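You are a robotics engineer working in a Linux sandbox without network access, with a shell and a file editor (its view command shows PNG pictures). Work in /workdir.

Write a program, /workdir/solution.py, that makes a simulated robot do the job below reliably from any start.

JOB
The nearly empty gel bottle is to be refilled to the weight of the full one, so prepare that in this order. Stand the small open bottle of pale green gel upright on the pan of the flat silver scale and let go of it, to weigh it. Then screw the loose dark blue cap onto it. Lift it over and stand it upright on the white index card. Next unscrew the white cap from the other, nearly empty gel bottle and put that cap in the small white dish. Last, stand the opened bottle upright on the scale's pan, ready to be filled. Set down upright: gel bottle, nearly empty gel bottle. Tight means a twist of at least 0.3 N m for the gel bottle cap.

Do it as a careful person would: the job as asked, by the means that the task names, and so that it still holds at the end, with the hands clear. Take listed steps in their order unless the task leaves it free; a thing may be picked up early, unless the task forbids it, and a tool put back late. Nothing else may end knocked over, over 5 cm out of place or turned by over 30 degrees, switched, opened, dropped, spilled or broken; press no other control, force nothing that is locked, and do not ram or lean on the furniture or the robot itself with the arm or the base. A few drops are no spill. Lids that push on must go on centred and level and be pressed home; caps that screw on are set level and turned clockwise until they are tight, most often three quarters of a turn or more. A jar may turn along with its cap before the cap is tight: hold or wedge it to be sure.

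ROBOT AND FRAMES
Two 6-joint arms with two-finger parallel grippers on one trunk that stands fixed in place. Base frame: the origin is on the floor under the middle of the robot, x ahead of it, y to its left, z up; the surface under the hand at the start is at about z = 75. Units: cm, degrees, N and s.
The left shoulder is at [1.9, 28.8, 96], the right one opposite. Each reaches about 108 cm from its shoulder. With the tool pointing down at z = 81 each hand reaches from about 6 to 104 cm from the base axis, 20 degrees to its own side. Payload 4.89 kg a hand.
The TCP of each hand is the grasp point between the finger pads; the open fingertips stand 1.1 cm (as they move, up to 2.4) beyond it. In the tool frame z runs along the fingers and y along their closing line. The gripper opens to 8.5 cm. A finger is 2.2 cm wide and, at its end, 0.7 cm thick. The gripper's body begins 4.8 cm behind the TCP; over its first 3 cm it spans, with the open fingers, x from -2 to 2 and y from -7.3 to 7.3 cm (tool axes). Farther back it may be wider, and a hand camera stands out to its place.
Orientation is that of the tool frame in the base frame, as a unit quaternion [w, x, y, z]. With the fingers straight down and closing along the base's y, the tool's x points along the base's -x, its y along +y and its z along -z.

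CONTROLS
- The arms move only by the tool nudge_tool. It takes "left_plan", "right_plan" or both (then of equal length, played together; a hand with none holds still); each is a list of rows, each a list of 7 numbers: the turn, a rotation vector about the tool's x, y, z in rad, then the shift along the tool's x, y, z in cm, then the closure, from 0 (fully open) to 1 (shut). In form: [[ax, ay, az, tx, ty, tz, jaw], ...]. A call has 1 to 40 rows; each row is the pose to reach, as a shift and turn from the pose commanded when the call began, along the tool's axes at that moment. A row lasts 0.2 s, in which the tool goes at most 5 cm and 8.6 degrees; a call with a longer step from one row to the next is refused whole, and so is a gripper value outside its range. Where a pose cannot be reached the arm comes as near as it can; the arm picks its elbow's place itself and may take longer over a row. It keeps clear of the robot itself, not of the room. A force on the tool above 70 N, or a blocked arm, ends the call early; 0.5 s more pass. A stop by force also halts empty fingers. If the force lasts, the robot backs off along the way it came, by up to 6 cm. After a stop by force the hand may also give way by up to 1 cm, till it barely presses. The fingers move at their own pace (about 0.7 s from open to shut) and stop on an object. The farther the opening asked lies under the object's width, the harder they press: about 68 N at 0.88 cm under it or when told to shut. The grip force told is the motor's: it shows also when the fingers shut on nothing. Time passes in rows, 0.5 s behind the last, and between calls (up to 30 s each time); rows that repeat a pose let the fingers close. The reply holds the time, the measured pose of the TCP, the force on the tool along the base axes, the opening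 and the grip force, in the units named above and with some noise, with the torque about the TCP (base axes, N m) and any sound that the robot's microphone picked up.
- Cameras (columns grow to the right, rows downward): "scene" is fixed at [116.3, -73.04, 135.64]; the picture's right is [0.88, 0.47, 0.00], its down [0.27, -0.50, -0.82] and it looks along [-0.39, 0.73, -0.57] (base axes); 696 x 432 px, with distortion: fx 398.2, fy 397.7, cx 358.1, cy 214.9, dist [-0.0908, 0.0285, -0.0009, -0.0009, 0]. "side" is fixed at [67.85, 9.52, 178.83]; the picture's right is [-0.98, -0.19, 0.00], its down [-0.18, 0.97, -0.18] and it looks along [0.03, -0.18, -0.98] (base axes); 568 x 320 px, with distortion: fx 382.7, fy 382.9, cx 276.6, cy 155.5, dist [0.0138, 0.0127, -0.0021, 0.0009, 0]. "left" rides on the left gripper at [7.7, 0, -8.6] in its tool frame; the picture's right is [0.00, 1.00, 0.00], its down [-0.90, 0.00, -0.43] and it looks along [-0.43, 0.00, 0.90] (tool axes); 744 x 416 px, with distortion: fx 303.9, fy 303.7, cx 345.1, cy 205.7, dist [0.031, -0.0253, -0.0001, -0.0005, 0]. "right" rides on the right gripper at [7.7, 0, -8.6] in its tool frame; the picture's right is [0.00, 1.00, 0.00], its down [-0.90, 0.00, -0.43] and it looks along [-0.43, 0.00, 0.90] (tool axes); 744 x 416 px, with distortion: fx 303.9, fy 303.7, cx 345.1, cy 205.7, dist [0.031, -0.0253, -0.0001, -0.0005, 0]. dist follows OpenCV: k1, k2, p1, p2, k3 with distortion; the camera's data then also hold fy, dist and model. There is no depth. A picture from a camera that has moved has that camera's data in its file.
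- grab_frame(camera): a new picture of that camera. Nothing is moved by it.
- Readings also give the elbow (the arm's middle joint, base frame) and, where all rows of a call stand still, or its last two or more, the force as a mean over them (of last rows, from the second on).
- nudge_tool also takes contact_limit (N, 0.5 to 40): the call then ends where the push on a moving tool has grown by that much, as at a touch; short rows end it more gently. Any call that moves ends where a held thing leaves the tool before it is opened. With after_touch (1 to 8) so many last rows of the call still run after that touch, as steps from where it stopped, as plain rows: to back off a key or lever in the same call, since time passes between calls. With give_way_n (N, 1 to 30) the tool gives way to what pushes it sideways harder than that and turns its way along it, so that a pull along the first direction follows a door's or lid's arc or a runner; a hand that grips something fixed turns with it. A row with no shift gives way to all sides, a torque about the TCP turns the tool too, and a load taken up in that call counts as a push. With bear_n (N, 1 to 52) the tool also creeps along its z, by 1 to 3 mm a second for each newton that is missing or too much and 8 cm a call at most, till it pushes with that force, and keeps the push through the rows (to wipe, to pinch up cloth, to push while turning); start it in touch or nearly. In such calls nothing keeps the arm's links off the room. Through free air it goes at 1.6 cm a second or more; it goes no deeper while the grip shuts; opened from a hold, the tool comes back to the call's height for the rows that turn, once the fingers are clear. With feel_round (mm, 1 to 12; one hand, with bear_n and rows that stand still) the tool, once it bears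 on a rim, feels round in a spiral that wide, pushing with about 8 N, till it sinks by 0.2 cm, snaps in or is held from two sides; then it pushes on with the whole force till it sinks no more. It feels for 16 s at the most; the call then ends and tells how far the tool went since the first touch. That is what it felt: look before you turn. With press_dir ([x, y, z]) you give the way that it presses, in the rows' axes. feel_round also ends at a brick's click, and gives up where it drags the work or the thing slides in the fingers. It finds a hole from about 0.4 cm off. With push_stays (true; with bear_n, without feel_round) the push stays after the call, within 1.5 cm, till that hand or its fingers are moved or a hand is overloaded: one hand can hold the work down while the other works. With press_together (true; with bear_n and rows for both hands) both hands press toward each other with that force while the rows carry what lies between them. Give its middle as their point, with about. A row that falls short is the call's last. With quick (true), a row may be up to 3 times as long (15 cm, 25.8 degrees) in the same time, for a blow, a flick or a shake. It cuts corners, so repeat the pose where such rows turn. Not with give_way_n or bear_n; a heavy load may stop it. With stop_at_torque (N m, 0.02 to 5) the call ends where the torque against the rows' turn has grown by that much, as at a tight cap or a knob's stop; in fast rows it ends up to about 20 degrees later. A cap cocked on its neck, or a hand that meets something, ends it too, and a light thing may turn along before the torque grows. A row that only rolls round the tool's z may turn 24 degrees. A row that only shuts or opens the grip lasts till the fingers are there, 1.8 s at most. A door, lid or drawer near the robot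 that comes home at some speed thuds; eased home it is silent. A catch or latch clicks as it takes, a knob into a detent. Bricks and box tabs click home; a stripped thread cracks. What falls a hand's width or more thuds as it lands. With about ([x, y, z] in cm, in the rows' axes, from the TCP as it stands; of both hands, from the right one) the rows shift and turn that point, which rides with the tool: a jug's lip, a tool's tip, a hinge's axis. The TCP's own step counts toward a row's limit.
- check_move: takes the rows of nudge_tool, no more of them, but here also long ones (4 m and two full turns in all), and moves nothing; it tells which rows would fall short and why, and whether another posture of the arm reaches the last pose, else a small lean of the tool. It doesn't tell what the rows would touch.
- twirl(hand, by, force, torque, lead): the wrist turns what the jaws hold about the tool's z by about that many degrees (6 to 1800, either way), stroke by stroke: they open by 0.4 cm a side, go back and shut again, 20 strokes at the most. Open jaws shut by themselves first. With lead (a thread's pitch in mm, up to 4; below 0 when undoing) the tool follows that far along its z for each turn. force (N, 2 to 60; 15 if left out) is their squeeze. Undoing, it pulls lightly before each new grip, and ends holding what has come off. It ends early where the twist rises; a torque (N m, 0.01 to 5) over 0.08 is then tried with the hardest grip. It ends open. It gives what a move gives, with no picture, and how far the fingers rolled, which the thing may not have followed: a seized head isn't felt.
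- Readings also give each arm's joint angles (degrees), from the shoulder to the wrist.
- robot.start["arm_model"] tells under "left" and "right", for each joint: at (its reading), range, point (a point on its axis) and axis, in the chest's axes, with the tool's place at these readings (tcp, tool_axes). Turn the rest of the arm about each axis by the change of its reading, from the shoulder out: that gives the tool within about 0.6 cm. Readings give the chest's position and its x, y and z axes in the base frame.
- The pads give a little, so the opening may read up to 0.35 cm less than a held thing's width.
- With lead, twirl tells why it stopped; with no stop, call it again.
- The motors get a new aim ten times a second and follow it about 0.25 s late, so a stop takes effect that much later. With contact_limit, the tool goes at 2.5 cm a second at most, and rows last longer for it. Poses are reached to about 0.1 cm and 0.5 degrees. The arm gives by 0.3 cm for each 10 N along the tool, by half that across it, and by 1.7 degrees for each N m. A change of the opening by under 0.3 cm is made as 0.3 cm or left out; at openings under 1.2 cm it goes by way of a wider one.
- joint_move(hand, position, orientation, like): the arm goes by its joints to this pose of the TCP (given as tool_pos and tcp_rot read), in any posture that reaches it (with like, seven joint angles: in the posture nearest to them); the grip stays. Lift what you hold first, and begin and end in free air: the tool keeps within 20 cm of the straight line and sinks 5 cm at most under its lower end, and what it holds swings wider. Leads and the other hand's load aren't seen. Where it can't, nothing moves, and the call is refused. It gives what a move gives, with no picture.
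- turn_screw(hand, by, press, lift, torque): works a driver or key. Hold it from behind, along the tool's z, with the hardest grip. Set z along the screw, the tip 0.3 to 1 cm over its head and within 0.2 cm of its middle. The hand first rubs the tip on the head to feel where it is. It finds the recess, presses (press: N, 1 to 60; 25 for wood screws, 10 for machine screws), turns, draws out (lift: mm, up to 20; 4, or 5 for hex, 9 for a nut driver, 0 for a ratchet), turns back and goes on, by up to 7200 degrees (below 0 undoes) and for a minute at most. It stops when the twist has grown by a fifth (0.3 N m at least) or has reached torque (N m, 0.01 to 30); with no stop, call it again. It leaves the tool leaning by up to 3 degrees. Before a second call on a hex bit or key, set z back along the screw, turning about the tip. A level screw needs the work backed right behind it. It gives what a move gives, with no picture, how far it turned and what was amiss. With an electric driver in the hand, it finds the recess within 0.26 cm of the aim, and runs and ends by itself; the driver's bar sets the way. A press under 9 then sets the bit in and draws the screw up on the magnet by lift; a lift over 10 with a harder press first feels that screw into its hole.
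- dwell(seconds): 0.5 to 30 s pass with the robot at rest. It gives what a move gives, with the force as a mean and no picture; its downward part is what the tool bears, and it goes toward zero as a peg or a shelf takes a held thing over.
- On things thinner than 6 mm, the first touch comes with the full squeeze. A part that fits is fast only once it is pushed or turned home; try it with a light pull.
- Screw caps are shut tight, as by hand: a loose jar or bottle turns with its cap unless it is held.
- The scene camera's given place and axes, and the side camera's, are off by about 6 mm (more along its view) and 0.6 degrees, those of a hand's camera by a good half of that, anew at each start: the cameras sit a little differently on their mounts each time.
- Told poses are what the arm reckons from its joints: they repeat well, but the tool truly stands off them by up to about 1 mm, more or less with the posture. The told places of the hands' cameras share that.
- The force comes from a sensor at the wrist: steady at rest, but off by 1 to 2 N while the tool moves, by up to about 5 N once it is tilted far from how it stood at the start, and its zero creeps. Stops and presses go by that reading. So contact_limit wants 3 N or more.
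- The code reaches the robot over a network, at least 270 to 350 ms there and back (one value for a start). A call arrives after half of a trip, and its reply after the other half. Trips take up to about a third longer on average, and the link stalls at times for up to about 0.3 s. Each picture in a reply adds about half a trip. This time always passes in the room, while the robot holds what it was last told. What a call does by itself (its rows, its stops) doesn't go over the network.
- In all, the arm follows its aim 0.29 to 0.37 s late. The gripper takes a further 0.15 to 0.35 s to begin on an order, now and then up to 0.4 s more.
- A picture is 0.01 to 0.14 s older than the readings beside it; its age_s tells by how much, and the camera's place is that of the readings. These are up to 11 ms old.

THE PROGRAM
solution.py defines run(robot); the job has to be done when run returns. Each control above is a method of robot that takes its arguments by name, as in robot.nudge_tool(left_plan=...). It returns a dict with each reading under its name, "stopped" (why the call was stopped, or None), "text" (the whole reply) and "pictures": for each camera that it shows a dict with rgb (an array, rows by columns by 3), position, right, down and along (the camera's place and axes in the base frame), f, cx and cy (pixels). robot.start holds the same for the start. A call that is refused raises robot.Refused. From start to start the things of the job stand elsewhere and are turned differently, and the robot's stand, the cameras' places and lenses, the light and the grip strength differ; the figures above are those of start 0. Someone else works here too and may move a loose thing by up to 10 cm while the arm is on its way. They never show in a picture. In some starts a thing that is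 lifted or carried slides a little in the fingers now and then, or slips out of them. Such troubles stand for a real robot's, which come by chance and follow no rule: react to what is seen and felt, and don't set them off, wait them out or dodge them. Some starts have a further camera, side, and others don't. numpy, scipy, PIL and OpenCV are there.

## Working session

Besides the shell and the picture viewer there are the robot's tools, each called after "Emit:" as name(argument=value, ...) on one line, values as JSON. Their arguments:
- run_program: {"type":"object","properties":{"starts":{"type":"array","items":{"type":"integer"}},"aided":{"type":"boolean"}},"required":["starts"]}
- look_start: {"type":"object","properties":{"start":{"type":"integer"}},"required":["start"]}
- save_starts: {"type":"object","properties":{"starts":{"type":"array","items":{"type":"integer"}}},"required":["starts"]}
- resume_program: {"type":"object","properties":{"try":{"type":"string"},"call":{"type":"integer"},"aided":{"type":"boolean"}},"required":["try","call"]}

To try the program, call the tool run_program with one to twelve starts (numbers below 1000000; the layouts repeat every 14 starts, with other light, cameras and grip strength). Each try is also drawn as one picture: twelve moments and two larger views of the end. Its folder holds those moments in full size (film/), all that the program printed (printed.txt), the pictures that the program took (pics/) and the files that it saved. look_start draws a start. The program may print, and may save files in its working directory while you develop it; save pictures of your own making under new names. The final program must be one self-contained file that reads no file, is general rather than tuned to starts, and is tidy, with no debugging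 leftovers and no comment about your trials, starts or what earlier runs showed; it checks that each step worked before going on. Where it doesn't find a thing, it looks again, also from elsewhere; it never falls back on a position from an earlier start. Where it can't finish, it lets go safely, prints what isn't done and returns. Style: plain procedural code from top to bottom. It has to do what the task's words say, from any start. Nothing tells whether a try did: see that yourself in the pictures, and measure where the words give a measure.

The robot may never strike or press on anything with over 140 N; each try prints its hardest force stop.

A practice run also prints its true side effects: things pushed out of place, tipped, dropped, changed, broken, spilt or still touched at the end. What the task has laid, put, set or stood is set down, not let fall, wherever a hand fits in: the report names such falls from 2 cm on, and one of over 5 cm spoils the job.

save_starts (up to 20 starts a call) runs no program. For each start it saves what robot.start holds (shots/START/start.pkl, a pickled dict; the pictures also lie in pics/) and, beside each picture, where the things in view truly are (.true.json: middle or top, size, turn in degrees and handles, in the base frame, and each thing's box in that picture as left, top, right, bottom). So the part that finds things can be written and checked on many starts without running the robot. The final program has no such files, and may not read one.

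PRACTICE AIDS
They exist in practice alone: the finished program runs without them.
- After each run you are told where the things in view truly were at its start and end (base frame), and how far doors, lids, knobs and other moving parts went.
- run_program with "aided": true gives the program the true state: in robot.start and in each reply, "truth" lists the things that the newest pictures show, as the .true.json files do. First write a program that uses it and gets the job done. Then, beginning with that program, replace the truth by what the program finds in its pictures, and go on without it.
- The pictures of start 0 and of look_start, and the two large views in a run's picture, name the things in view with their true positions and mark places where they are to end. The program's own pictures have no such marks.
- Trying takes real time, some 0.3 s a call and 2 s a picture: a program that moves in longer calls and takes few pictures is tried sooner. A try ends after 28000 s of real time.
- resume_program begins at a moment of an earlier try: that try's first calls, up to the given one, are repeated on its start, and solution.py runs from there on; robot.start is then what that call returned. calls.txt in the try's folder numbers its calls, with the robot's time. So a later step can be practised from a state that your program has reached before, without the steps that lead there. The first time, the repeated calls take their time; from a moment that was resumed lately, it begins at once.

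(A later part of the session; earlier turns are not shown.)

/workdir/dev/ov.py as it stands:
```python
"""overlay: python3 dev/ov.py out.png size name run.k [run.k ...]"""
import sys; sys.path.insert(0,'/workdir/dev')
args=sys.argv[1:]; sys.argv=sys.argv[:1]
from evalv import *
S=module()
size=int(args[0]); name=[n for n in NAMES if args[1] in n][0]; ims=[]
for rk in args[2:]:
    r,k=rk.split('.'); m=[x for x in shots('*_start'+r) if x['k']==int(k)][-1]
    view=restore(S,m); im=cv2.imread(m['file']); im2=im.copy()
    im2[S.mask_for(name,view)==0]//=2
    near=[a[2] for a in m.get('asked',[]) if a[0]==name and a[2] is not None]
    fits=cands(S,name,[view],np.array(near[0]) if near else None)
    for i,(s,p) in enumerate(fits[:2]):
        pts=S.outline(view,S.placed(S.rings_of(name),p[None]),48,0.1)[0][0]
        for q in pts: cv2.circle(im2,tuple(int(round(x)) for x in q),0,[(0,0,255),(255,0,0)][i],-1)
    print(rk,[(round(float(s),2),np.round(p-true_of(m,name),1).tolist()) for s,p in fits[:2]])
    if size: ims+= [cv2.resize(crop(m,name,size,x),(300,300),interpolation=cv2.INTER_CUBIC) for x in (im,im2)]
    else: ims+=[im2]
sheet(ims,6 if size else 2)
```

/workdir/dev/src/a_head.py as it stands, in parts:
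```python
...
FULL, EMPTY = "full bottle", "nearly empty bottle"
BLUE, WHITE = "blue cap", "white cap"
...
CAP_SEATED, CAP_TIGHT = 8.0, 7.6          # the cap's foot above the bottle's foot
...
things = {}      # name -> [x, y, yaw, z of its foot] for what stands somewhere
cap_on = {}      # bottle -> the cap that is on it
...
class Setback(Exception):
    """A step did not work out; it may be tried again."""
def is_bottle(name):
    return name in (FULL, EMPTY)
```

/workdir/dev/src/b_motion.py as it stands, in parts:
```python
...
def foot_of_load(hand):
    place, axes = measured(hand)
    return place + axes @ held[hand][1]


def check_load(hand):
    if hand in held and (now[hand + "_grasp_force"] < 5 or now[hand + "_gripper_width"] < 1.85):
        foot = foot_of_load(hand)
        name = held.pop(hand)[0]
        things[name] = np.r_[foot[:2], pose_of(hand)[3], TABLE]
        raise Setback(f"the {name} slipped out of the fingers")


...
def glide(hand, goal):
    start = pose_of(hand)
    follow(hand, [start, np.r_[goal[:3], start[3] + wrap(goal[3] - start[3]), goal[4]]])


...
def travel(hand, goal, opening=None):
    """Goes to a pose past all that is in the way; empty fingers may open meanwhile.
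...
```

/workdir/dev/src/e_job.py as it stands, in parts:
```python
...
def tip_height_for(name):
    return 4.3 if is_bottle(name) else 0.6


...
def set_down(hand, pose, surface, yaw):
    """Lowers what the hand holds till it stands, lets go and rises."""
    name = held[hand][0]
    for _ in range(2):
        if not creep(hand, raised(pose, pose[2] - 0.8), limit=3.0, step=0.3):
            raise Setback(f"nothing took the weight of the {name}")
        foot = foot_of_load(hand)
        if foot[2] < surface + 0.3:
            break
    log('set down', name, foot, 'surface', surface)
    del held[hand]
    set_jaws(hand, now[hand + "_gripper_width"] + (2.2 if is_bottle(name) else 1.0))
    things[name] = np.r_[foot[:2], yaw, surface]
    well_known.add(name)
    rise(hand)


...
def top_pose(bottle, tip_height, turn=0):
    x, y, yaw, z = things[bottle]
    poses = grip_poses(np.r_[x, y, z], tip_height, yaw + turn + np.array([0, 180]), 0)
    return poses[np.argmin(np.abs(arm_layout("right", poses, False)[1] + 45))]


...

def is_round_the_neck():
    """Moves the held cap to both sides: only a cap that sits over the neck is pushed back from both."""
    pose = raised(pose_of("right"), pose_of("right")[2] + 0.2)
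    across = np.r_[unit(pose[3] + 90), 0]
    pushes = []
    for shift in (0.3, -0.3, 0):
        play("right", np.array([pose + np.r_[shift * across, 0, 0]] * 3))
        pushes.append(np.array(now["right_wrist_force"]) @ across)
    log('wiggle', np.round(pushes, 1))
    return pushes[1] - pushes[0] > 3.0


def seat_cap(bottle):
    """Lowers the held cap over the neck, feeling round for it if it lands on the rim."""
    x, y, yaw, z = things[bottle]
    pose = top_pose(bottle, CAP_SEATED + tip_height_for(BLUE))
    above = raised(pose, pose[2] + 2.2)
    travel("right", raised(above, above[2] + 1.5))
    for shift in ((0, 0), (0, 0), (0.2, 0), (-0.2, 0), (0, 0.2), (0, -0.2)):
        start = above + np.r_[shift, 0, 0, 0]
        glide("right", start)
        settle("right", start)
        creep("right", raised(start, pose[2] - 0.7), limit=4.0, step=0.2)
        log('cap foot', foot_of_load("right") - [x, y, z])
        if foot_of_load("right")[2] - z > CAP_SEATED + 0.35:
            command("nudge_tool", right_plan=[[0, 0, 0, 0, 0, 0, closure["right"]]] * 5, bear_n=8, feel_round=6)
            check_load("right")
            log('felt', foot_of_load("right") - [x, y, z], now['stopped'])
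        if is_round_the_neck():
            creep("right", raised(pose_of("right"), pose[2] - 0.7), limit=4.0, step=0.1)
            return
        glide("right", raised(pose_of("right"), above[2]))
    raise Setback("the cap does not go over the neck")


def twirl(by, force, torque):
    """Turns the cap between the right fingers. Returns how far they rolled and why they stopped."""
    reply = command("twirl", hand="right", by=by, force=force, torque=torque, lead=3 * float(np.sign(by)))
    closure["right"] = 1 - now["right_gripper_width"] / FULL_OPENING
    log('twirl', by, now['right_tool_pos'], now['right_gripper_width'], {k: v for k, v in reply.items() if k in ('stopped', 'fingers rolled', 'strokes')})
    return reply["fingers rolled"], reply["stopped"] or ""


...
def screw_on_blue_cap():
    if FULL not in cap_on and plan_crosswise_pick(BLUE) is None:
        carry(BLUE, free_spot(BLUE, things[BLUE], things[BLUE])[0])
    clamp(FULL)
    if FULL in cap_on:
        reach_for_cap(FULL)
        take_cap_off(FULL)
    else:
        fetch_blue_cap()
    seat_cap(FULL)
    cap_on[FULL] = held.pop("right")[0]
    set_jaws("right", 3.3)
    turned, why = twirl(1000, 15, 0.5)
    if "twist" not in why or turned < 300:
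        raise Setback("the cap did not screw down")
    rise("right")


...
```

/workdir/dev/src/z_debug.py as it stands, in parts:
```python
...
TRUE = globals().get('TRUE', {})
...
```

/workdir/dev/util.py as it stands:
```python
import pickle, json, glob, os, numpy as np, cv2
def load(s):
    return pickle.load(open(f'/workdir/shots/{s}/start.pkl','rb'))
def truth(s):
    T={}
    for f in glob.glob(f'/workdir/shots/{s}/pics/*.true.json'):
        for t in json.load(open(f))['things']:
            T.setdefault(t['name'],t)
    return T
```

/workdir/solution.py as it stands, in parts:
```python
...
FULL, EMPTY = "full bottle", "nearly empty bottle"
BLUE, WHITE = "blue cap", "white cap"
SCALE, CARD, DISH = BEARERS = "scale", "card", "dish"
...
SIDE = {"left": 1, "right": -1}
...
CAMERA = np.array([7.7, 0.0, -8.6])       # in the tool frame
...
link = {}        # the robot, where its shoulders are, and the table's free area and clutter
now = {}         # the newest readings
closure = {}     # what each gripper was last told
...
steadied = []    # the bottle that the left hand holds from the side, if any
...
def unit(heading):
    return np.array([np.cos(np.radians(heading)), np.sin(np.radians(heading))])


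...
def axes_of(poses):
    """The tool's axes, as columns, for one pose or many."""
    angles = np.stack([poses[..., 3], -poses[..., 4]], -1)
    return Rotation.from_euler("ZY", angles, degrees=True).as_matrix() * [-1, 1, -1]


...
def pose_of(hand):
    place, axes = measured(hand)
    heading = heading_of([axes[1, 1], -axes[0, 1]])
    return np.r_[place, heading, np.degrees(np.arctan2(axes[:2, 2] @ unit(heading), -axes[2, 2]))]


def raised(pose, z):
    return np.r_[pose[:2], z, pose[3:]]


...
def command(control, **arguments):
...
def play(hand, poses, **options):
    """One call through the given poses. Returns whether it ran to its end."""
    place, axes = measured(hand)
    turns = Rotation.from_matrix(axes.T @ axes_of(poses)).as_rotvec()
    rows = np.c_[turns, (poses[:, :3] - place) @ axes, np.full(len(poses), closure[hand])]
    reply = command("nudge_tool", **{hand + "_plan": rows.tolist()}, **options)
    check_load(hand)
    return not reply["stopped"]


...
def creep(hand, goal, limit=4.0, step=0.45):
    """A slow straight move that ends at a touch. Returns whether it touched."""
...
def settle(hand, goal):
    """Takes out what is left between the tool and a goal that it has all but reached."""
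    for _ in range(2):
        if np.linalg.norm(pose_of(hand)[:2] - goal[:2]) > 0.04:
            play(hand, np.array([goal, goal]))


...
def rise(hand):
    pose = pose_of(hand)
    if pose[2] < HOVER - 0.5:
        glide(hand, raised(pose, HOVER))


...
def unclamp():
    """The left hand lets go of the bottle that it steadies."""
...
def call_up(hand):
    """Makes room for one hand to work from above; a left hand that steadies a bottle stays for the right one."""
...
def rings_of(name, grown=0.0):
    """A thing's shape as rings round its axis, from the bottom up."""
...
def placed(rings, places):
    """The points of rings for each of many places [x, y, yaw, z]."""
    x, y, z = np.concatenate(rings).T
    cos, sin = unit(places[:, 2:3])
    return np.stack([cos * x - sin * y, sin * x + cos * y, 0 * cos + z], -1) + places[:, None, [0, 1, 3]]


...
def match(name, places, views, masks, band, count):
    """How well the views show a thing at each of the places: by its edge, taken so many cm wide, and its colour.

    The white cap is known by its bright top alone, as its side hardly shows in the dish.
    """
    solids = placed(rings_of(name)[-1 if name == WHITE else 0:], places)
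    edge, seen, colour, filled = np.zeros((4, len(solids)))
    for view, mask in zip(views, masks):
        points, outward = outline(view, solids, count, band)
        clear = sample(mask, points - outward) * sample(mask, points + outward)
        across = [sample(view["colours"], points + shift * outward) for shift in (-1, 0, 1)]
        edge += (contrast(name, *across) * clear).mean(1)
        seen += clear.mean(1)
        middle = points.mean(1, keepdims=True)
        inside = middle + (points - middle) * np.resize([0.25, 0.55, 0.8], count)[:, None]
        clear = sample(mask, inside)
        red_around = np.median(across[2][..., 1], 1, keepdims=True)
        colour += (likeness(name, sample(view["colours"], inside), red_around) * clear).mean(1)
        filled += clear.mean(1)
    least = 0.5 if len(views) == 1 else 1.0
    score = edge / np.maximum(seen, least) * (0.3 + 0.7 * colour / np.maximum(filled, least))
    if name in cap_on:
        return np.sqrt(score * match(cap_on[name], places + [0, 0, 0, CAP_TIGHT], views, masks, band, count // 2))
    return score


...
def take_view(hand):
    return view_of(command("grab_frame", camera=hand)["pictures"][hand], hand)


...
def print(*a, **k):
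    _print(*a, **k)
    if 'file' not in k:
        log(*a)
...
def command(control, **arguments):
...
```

```bash
cd /workdir && sed -n '66,70p' runs/012_start27/replies.txt | sed 's/  */ /g; s/nudge_tool //; s/ T \[.*\] / /' | cut -c1-200; grep -n "^7[3-6]\b" runs/012_start32/calls.txt | cut -c1-150
cat > dev/exp.py <<'EOF'

np.set_printoptions(precision=2, suppress=True, linewidth=200)
def log(*a): print(*a)
def run(robot):
    now.update(robot.start); link["robot"] = robot
    closure.update(left=1-1.6/8.5, right=1-1.6/8.5)
    c = np.array([70.1, -8.9, 87.2, 150, 0])
    for dy in (-0.3,-0.15,0,0.15,0.3):
        row=[]
        for dx in (-0.3,-0.15,0,0.15,0.3):
            p = c + [dx,dy,0,0,0]
            play("right", np.array([raised(pose_of("right"), 87.2)]*2+[p]*2)); settle("right", p)
            creep("right", raised(p, 85.5), 4.0, 0.15)
            row.append('%s %s' % (pose_of("right")[:3]-[70.1,-8.9,85.85], np.round(now['right_wrist_torque'][:2],2)))
        print(' | '.join(row))
    print(now['text'])
EOF
cat dev/src/{a_head,b_motion}.py dev/exp.py > solution.py
```

```text
66 184.4 screw_on_blue_cap>fetch_blue_cap>settle>play right [ 77. -16.36 77.92 -74.79 0.18] w 4.6 g 0.0 F [0.1, 0.3, 0.3] 
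67 187.5 screw_on_blue_cap>fetch_blue_cap>take_hold>set_jaws right [ 76.99 -16.37 77.94 -75.3 0.18] w 2.3 g 78.7 F [0.1, 0.3, 0.7] 
68 189.2 fetch_blue_cap>glide>follow>play right [ 77.04 -16.38 79.35 -74.79 -0.04] w 2.3 g 78.3 F [-0.1, 0.0, -0.2] 
69 193.0 seat_cap>travel>follow>play right [ 75.22 -8.37 82.95 -42.3 0.24] w 1.64 g 0.2 F [-0.3, 0.1, 0.0] stopped in row 12 (right hand): the held thing left the tool; the commanded pose is now the m
70 195.1 attempt>attempt>back_off>set_jaws right [ 75.22 -8.37 82.94 -42.3 0.24] w 5.23 g 0.0 F [0.1, -0.1, 0.1] 
73:73 199.1 s nudge_tool
74:74 200.5 s nudge_tool
75:75 203.2 s nudge_tool
76:76 220.8 s nudge_tool
```

Emit:
resume_program(try="012_start32", call=74)

```text
start 32: the program ran to its end; ended at 341 s after 82 calls; force stops 0; side effects: gel bottle is still touched; gel bottle/cap is still touched; picture: runs/013_start32/film.png
truly, at the start (base frame, cm): hand gel bottle middle [77.1, -38.7, 79.4], turned 175.0 degrees; parts scale pan top [71.8, 10.1, 76.8], turned -90.0 degrees; index card middle [64.0, -47.5, 75.1], turned 36.0 degrees; nearly empty gel bottle middle [73.5, -26.1, 79.4], turned -157.0 degrees; white gel bottle cap middle [73.5, -26.1, 83.6], turned -157.0 degrees; small dish middle [101.1, -0.8, 76.3], turned 73.0 degrees; parts scale tare button middle [61.4, 4.6, 76.9], slid to -0.0 (shut 0.0, open 0.2); parts scale middle [70.0, 10.1, 75.9], turned -90.0 degrees; white press top middle [73.5, -26.1, 85.0], turned to 0.0 degrees (shut 0.0, open 20.0); blue press top middle [82.0, -16.0, 77.4], turned to 0.0 degrees (shut 0.0, open 20.0)
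truly, at the end (base frame, cm): hand gel bottle middle [70.0, -8.8, 79.5], turned 150.0 degrees; parts scale pan top [71.8, 10.1, 76.8], turned -90.0 degrees; index card middle [64.0, -47.5, 75.1], turned 36.0 degrees; nearly empty gel bottle middle [73.5, -26.1, 79.4], turned -157.0 degrees; white gel bottle cap middle [73.5, -26.1, 83.6], turned -157.0 degrees; small dish middle [101.1, -0.8, 76.3], turned 73.0 degrees; blue press top middle [70.4, -8.5, 86.3], turned to 0.0 degrees (shut 0.0, open 20.0); gel bottle cap middle [70.3, -8.5, 84.9], turned 134.0 degrees; parts scale tare button middle [61.4, 4.6, 76.9], slid to -0.0 (shut 0.0, open 0.2); white press top middle [73.5, -26.1, 85.0], turned to 0.0 degrees (shut 0.0, open 20.0); parts scale middle [70.0, 10.1, 75.9], turned -90.0 degrees; large steel washer middle [92.8, 4.9, 75.2], turned -90.0 degrees; small usb plug middle [102.8, -18.3, 75.3], turned -58.0 degrees; audio lead middle [104.6, -30.3, 75.9]; video adapter middle [95.2, -43.5, 75.9], turned 0.0 degrees; adapter lead middle [106.7, -32.0, 76.9]
truly, parts that move: parts scale tare button slides from 0 (shut) to 2 (open) mm: -0 at the start, -0 to -0 on the way, -0 at the end; white press top turns from 0 (shut) to 20 (open) degrees: 0 at the start, 0 to 0 on the way, 0 at the end; blue press top turns from 0 (shut) to 20 (open) degrees: 0 at the start, 0 to 0 on the way, 0 at the end; front thumb screw turns from 0 (shut) to 720 (open) degrees: 0 at the start, 0 to 0 on the way, 0 at the end; back thumb screw turns from 0 (shut) to 720 (open) degrees: 0 at the start, 0 to 0 on the way, 0 at the end
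[-0.28 -0.28  0.87] [-0.14 -0.1 ] | [-0.14 -0.24  0.88] [-0.13 -0.02] | [-0.02 -0.29  0.87] [-0.11  0.01] | [ 0.21 -0.32  0.86] [-0.19 -0.05] | [ 0.32 -0.29  0.88] [-0.06 -0.08]
[-0.32 -0.21  0.89] [-0.2  -0.07] | [-0.15 -0.14  0.86] [-0.1  -0.06] | [-0.03 -0.18  0.86] [-0.06 -0.11] | [ 0.13 -0.15  0.87] [-0.04  0.  ] | [ 0.32 -0.15  0.87] [-0.17 -0.05]
[-0.25  0.    0.87] [-0.01 -0.07] | [-0.16 -0.06  0.88] [-0.11 -0.09] | [-0.04  0.03 -0.02] [-0.13 -0.03] | [0.2  0.03 0.87] [-0.07 -0.15] | [ 0.32 -0.06  0.87] [-0.12  0.01]
[-0.29  0.24  0.88] [-0.15  0.06] | [-0.14  0.05  0.88] [-0.11 -0.1 ] | [0.07 0.16 0.87] [-0.04 -0.09] | [0.17 0.22 0.89] [-0.13  0.  ] | [0.41 0.21 0.89] [-0.14  0.  ]
[-0.28  0.31  0.87] [-0.08 -0.05] | [-0.12  0.3   0.88] [-0.08 -0.11] | [-0.05  0.22  0.88] [-0.2  -0.03] | [0.18 0.29 0.89] [-0.06 -0.07] | [0.29 0.33 0.88] [-0.15 -0.09]
clock: 340.7
left_tool_pos: [69.44, -8.47, 79.74]
left_tcp_rot: [0.16, 0.751, -0.2, 0.608]
left_wrist_force: [1.0, 1.4, 2.5]
left_wrist_torque: [0.18, 0.34, -0.26]
left_gripper_width: 2.44
left_grasp_force: 69.9
left_joint angles: [28.7, 49.2, 0.0, 89.0, 36.1, -89.1, -0.4]
left_elbow: [33.89, 25.91, 123.81]
right_tool_pos: [70.39, -8.57, 86.73]
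right_tcp_rot: [0.003, 0.966, -0.258, -0.001]
right_wrist_force: [-0.4, 1.0, 0.3]
right_wrist_torque: [-0.15, -0.09, 0.01]
right_gripper_width: 2.32
right_grasp_force: 69.7
right_joint angles: [16.9, 38.9, 0.0, 78.6, 117.2, 90.2, -133.2]
right_elbow: [31.3, -33.61, 129.09]
right joints allow a turn about the tool's z of: [300.0, -40.0]
chest position: [0.0, 0.0, 95.99]
chest axes: [[1.0, 0.0, 0.0], [0.0, 1.0, 0.0], [0.0, 0.0, 1.0]]
stopped in row 7 (right hand): the force on the tool changed by as much as was asked; the commanded pose now lies on the row's line, as far along as the tool got
```

```bash
cd /workdir && cat > dev/exp.py <<'EOF'

np.set_printoptions(precision=2, suppress=True, linewidth=200)
def log(*a): print(*a)
def run(robot):
    now.update(robot.start); link["robot"] = robot
    closure.update(left=1-1.6/8.5, right=1-1.6/8.5)
    c = np.array([70.05, -8.87, 87.2, 150, 0])
    for width, bear in ((2,8),(3,8),(3,4),(6,8)):
        row=[]
        for k,a in enumerate(range(0,360,45)):
            p = c + np.r_[(0.14 if k%2 else 0.22)*unit(a),0,0,0]
            play("right", np.array([raised(pose_of("right"), 87.3)]*3+[p]*2)); settle("right", p)
            creep("right", raised(p, 85.5), 4.0, 0.15)
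            p0=pose_of("right")[:3]-[70.05,-8.87,85.85]; t=now['clock']
            if p0[2]>0.4: command("nudge_tool", right_plan=[[0, 0, 0, 0, 0, 0, closure["right"]]] * 5, bear_n=bear, feel_round=width)
            row.append('%s>%s %.0fs' % (p0[:2], pose_of("right")[:3]-[70.05,-8.87,85.85], now['clock']-t))
        print(width,bear,' | '.join(row))
EOF
cat dev/src/{a_head,b_motion}.py dev/exp.py > solution.py
```

```text
(no output)
```

Emit:
resume_program(try="012_start32", call=74)

```text
start 32: the program ran to its end; ended at 609 s after 127 calls; force stops 0; side effects: gel bottle is still touched; gel bottle/cap is still touched; picture: runs/014_start32/film.png
truly, at the start (base frame, cm): hand gel bottle middle [77.1, -38.7, 79.4], turned 175.0 degrees; parts scale pan top [71.8, 10.1, 76.8], turned -90.0 degrees; index card middle [64.0, -47.5, 75.1], turned 36.0 degrees; nearly empty gel bottle middle [73.5, -26.1, 79.4], turned -157.0 degrees; white gel bottle cap middle [73.5, -26.1, 83.6], turned -157.0 degrees; small dish middle [101.1, -0.8, 76.3], turned 73.0 degrees; parts scale tare button middle [61.4, 4.6, 76.9], slid to -0.0 (shut 0.0, open 0.2); parts scale middle [70.0, 10.1, 75.9], turned -90.0 degrees; white press top middle [73.5, -26.1, 85.0], turned to 0.0 degrees (shut 0.0, open 20.0); blue press top middle [82.0, -16.0, 77.4], turned to 0.0 degrees (shut 0.0, open 20.0)
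truly, at the end (base frame, cm): hand gel bottle middle [70.0, -8.6, 79.5], turned 150.0 degrees; parts scale pan top [71.8, 10.1, 76.8], turned -90.0 degrees; index card middle [64.0, -47.5, 75.1], turned 36.0 degrees; nearly empty gel bottle middle [73.5, -26.1, 79.4], turned -157.0 degrees; white gel bottle cap middle [73.5, -26.1, 83.6], turned -157.0 degrees; small dish middle [101.1, -0.8, 76.3], turned 73.0 degrees; blue press top middle [70.1, -8.6, 85.4], turned to 0.0 degrees (shut 0.0, open 20.0); gel bottle cap middle [70.1, -8.6, 84.0], turned 134.0 degrees; white press top middle [73.5, -26.1, 85.0], turned to 0.0 degrees (shut 0.0, open 20.0); parts scale middle [70.0, 10.1, 75.9], turned -90.0 degrees; large steel washer middle [92.8, 4.9, 75.2], turned -90.0 degrees; small usb plug middle [102.8, -18.3, 75.3], turned -58.0 degrees; audio lead middle [104.6, -30.3, 75.9]; video adapter middle [95.2, -43.5, 75.9], turned 0.0 degrees; adapter lead middle [106.7, -32.0, 76.9]
truly, parts that move: parts scale tare button slides from 0 (shut) to 2 (open) mm: -0 at the start, -0 to -0 on the way, -0 at the end; white press top turns from 0 (shut) to 20 (open) degrees: 0 at the start, 0 to 0 on the way, 0 at the end; blue press top turns from 0 (shut) to 20 (open) degrees: 0 at the start, 0 to 0 on the way, 0 at the end
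2 8 [0.22 0.01]>[ 0.02  0.01 -0.04] 7s | [0.1  0.05]>[ 0.    0.09 -0.03] 6s | [0.04 0.22]>[-0.03  0.08 -0.04] 6s | [-0.04  0.05]>[-0.04  0.05 -0.03] 0s | [-0.24  0.02]>[-0.09  0.05 -0.02] 6s | [-0.12 -0.05]>[-0.07  0.01 -0.03] 4s | [-0.01 -0.19]>[-0.07  0.03 -0.02] 7s | [ 0.11 -0.03]>[-0.03  0.06 -0.01] 7s
3 8 [ 0.18 -0.01]>[-0.03  0.16 -0.03] 7s | [0.06 0.12]>[-0.11  0.17 -0.04] 16s | [0.06 0.19]>[-0.06  0.23 -0.03] 16s | [-0.16  0.1 ]>[-0.17  0.25 -0.03] 4s | [-0.23 -0.01]>[-0.13  0.24 -0.01] 11s | [-0.15 -0.08]>[-0.12  0.27 -0.02] 8s | [ 0.05 -0.17]>[-0.1   0.21 -0.03] 10s | [ 0.1 -0.1]>[-0.06  0.3  -0.04] 7s
3 4 [0.27 0.03]>[-0.06  0.32 -0.04] 8s | [0.14 0.11]>[-0.08  0.34 -0.06] 7s | [-0.06  0.23]>[-0.06  0.23 -0.03] 0s | [-0.13  0.09]>[-0.01  0.25 -0.04] 5s | [-0.2   0.01]>[-0.09  0.23 -0.03] 6s | [-0.11 -0.06]>[-0.04  0.19 -0.03] 6s | [-0.01 -0.21]>[ 0.01  0.2  -0.03] 8s | [ 0.13 -0.11]>[ 0.03  0.21 -0.03] 7s
6 8 [ 0.17 -0.03]>[ 0.    0.29 -0.03] 7s | [0.16 0.08]>[-0.04  0.33 -0.03] 6s | [0.01 0.24]>[ 0.01  0.31 -0.04] 3s | [-0.07  0.12]>[ 0.06  0.21 -0.04] 5s | [-0.21  0.01]>[ 0.4  -0.05  0.86] 18s | [-0.06 -0.08]>[ 0.08  0.22 -0.02] 8s | [ 0.04 -0.22]>[ 0.09  0.2  -0.01] 8s | [ 0.16 -0.09]>[ 0.06  0.28 -0.02] 7s
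```

```bash
cd /workdir && export OMP_NUM_THREADS=1 OPENBLAS_NUM_THREADS=1 && python3 - <<'EOF'
def edit(name):
    global s,p
    p=f'/workdir/dev/src/{name}.py'; s=open(p).read()
def rep(a,b):
    global s
    assert a in s,a
    s=s.replace(a,b,1); open(p,'w').write(s)
edit('e_job')
a=s.index('def is_round_the_neck('); b=s.index('def twirl(')
rep(s[a:b],'''def is_round_the_neck():
    """Eases the held cap up and moves it to both sides: only a cap over the neck is pushed back from both."""
    pose = raised(pose_of("right"), pose_of("right")[2] + 0.25)
    across = np.r_[unit(pose[3] + 90), 0]
    pushes = []
    for shift in (0, 0, 0.3, -0.3, 0):
        play("right", np.array([pose + np.r_[shift * across, 0, 0]] * 3))
        pushes.append(np.array(now["right_wrist_force"]) @ across)
        log('wiggle', np.round(pushes[-1], 1), now["right_wrist_force"][2])
    return pushes[3] - pushes[2] > 3.2


def seat_cap(bottle):
    """Lowers the held cap over the neck, feeling round for it if it lands on the rim."""
    pose = top_pose(bottle, CAP_SEATED + tip_height_for(BLUE))
    above = raised(pose, pose[2] + 2.2)
    travel("right", raised(above, above[2] + 1.5))
    for spiral in (3, 3, 4, 5, 6, 7):
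        glide("right", above)
        settle("right", above)
        creep("right", raised(pose, pose[2] - 0.7), limit=4.0, step=0.2)
        log('cap foot', foot_of_load("right") - things[bottle][[0, 1, 3]])
        if pose_of("right")[2] > pose[2] + 0.35:
            command("nudge_tool", right_plan=[[0, 0, 0, 0, 0, 0, closure["right"]]] * 5, bear_n=5, feel_round=spiral)
            check_load("right")
            log('felt', foot_of_load("right") - things[bottle][[0, 1, 3]])
        if is_round_the_neck() and creep("right", raised(pose_of("right"), pose[2] - 0.7), limit=4.0, step=0.1):
            return
        glide("right", raised(pose_of("right"), above[2]))
    raise Setback("the cap does not go over the neck")


''')
rep('''    if "twist" not in why or turned < 300:
''','''    if now["right_gripper_width"] < 1.85:
        things[cap_on.pop(FULL)] = things[FULL].copy()
    if "twist" not in why or turned < 300:
''')
rep("(2.2 if is_bottle(name) else 1.0)","(2.2 if is_bottle(name) else 0.8)")
EOF
python3 dev/ov.py 120 full 30.17 38.17 34.17; cp dev/m.png dev/m1.png; ls runs/012_start32/film | tail -5; python3 - <<'EOF'
import cv2,glob,numpy as np
fs=sorted(glob.glob('/workdir/runs/012_start32/film/*'))
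a=cv2.imread('/workdir/dev/m1.png'); b=[cv2.imread(f) for f in fs[-2:]]
b=[cv2.resize(x,(900,int(900*x.shape[0]/x.shape[1]))) for x in b]; h=min(x.shape[0] for x in b)
cv2.imwrite('/workdir/dev/m.png',np.vstack([a,np.hstack([x[:h] for x in b])]))
EOF
```

```text
30.17 [(0.64, [1.3, -0.2, -34.5, -0.0]), (0.64, [1.3, -0.2, -34.5, -0.0])]
38.17 [(0.58, [0.9, -0.4, 153.0, -0.0]), (0.58, [0.9, -0.4, 153.0, -0.0])]
34.17 [(0.57, [-0.4, 0.1, 0.0, -0.0]), (0.57, [-0.4, 0.1, 0.0, -0.0])]
07_147s.png
08_181s.png
09_252s.png
10_443s.png
11_597s.png
```

View /workdir/dev/m.png

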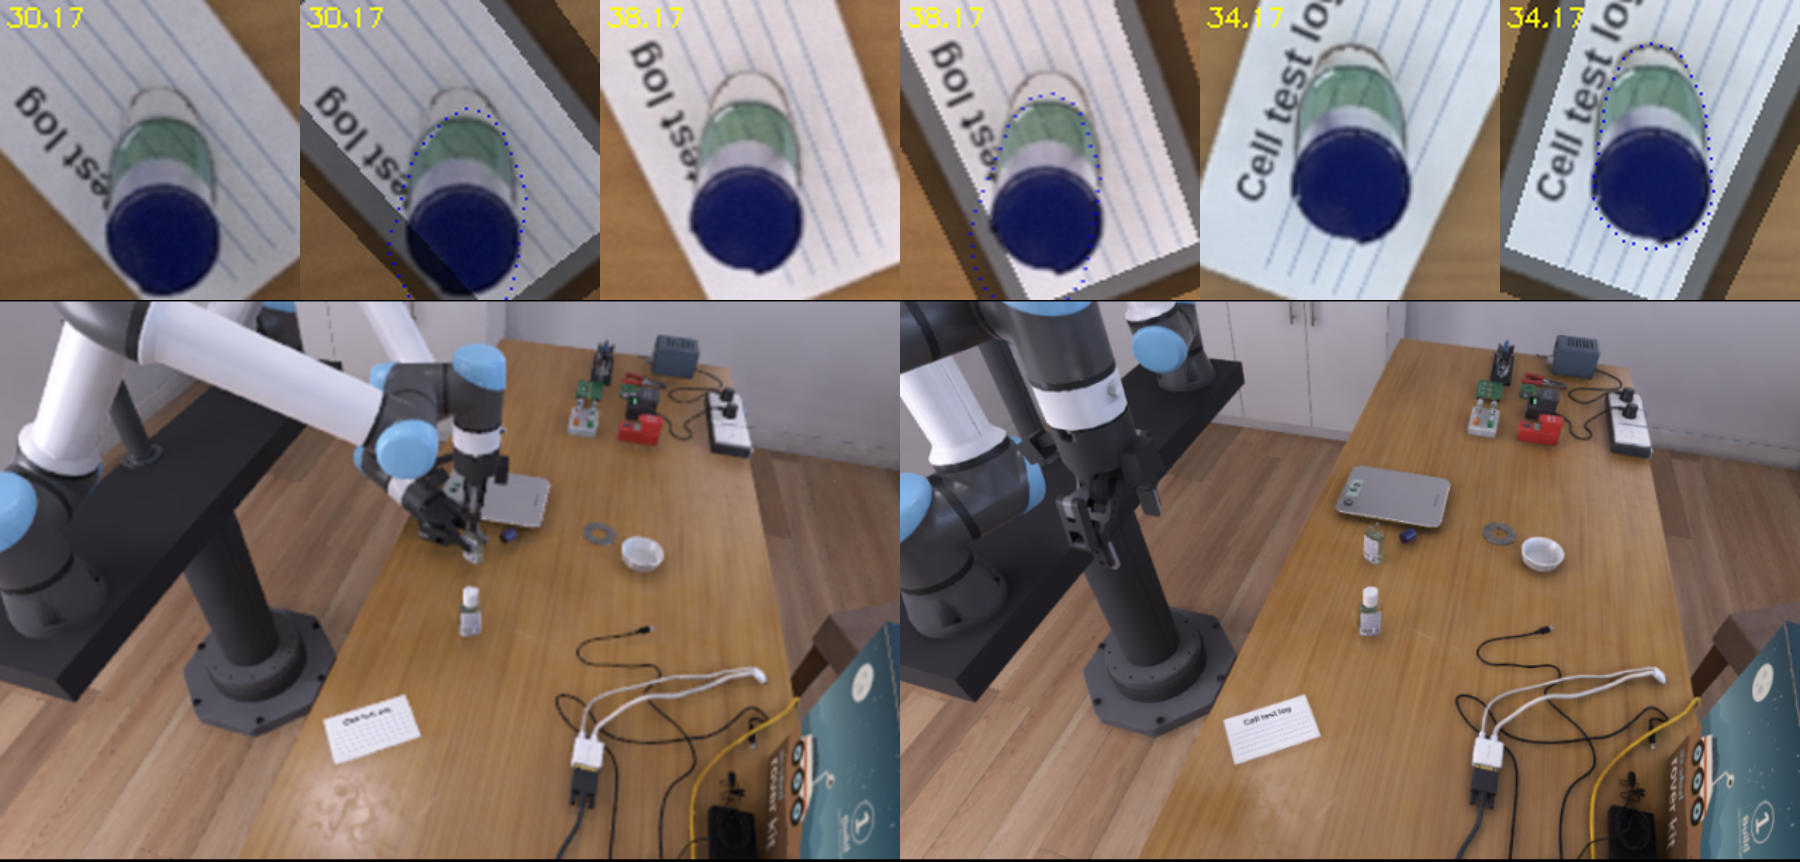

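```bash
cd /workdir && python3 - <<'EOF'
def edit(name):
    global s,p
    p=f'/workdir/dev/src/{name}.py'; s=open(p).read()
def rep(a,b):
    global s
    assert a in s,a
    s=s.replace(a,b,1); open(p,'w').write(s)
edit('c_see')
rep('''    The white cap is known by its bright top alone, as its side hardly shows in the dish.
    """
    solids = placed(rings_of(name)[-1 if name == WHITE else 0:], places)''','''    A cap's side mirrors what is near it, so the white one, and one that is on a bottle, are known by their top.
    """
    solids = placed(rings_of(name)[-1 if name == WHITE or name in cap_on.values() else 0:], places)''')
EOF
cat > dev/exp.py <<'EOF'

def go():
    things.update({FULL: np.array([70,-8.8,150,75.]), EMPTY: np.array([73.5,-26.1,23,75.]), SCALE: np.array([70,10.1,0,75.]), CARD: np.array([64,-47.5,36,75.]), DISH: np.array([101.1,-0.8,0,75.])})
    closure.update(left=1-1.6/8.5, right=1-5.2/8.5); steadied.append(FULL)
    rise("right"); unclamp(); call_up("right")
    travel("right", np.array([72,-6,100,0,0.]), 8.5); take_view("right")
    c = np.array(TRUE['gel bottle cap']['centre']); print(TRUE['gel bottle cap'])
    yaw = TRUE['gel bottle cap']['yaw']
    for heading, lean, dist in [(0,0,20),(60,0,20),(120,0,20),(-60,0,20),(-100,0,20)]+[(h,-25,22) for h in (0,45,90,135,180,-45,-90,-135)]:
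        pose = np.r_[0,0,0,heading,lean]; ax = axes_of(pose)
        sight = ax @ [-np.sin(np.radians(15)), 0, np.cos(np.radians(15))]
        pose[:3] = c - dist*sight - ax @ CAMERA
        pose[2] = max(pose[2], 88)
        try:
            travel("right", pose); take_view("right")
        except Setback as e: print(heading, lean, e)
def run(robot):
    now.update(robot.start); link["robot"] = robot
    for hand in SIDE: link[hand] = np.array([1.9, 28.8*SIDE[hand], 96.])
    cap_on[EMPTY] = WHITE
    go()
EOF
cat dev/src/{a_head,b_motion,c_see,d_look,e_job}.py dev/exp.py dev/src/z_debug.py > solution.py; python3 -c "
import sys; sys.path.insert(0,'dev')
from util import load
s=load(4); print(s['arm_model']['right']['point'][0], s['chest position'])"
```

```text
[6.0, -42.0, 0.0] [-0.01, 0.02, 96.0]
```

Emit:
resume_program(try="012_start32", call=83, aided=true)

```text
start 32: the program ran to its end; ended at 347 s after 33 calls; force stops 0; side effects: gel bottle/cap tipped; picture: runs/015_start32/film.png
truly, at the start (base frame, cm): hand gel bottle middle [77.1, -38.7, 79.4], turned 175.0 degrees; parts scale pan top [71.8, 10.1, 76.8], turned -90.0 degrees; index card middle [64.0, -47.5, 75.1], turned 36.0 degrees; nearly empty gel bottle middle [73.5, -26.1, 79.4], turned -157.0 degrees; white gel bottle cap middle [73.5, -26.1, 83.6], turned -157.0 degrees; small dish middle [101.1, -0.8, 76.3], turned 73.0 degrees; parts scale tare button middle [61.4, 4.6, 76.9], slid to -0.0 (shut 0.0, open 0.2); parts scale middle [70.0, 10.1, 75.9], turned -90.0 degrees; white press top middle [73.5, -26.1, 85.0], turned to 0.0 degrees (shut 0.0, open 20.0); blue press top middle [82.0, -16.0, 77.4], turned to 0.0 degrees (shut 0.0, open 20.0)
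truly, at the end (base frame, cm): hand gel bottle middle [70.0, -8.8, 79.4], turned 150.0 degrees; parts scale pan top [71.8, 10.1, 76.8], turned -90.0 degrees; index card middle [64.0, -47.5, 75.1], turned 36.0 degrees; nearly empty gel bottle middle [73.5, -26.1, 79.4], turned -157.0 degrees; white gel bottle cap middle [73.5, -26.1, 83.6], turned -157.0 degrees; small dish middle [101.1, -0.8, 76.3], turned 73.0 degrees; blue press top middle [74.6, -2.6, 76.2], turned to -0.0 degrees (shut 0.0, open 20.0); gel bottle cap middle [75.4, -1.4, 76.2], turned 146.0 degrees; parts scale tare button middle [61.4, 4.6, 76.9], slid to -0.0 (shut 0.0, open 0.2); parts scale middle [70.0, 10.1, 75.9], turned -90.0 degrees; white press top middle [73.5, -26.1, 85.0], turned to 0.0 degrees (shut 0.0, open 20.0); large steel washer middle [92.8, 4.9, 75.2], turned -90.0 degrees; small usb plug middle [102.8, -18.3, 75.3], turned -58.0 degrees; audio lead middle [104.6, -30.3, 75.9]
truly, parts that move: parts scale tare button slides from 0 (shut) to 2 (open) mm: -0 at the start, -0 to -0 on the way, -0 at the end; white press top turns from 0 (shut) to 20 (open) degrees: 0 at the start, 0 to 0 on the way, 0 at the end; blue press top turns from 0 (shut) to 20 (open) degrees: 0 at the start, 0 to 0 on the way, -0 at the end
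{'name': 'gel bottle cap', 'centre': [75.4, -1.4, 76.2], 'size': [2.3, 2.3, 2.0], 'yaw': 146.0, 'tilt': 90, 'foot_top_z': [74.6, 77.8]}
0 -25 there is no clear way for the right hand
45 -25 there is no clear way for the right hand
-45 -25 the right hand did not get to where it was sent
```

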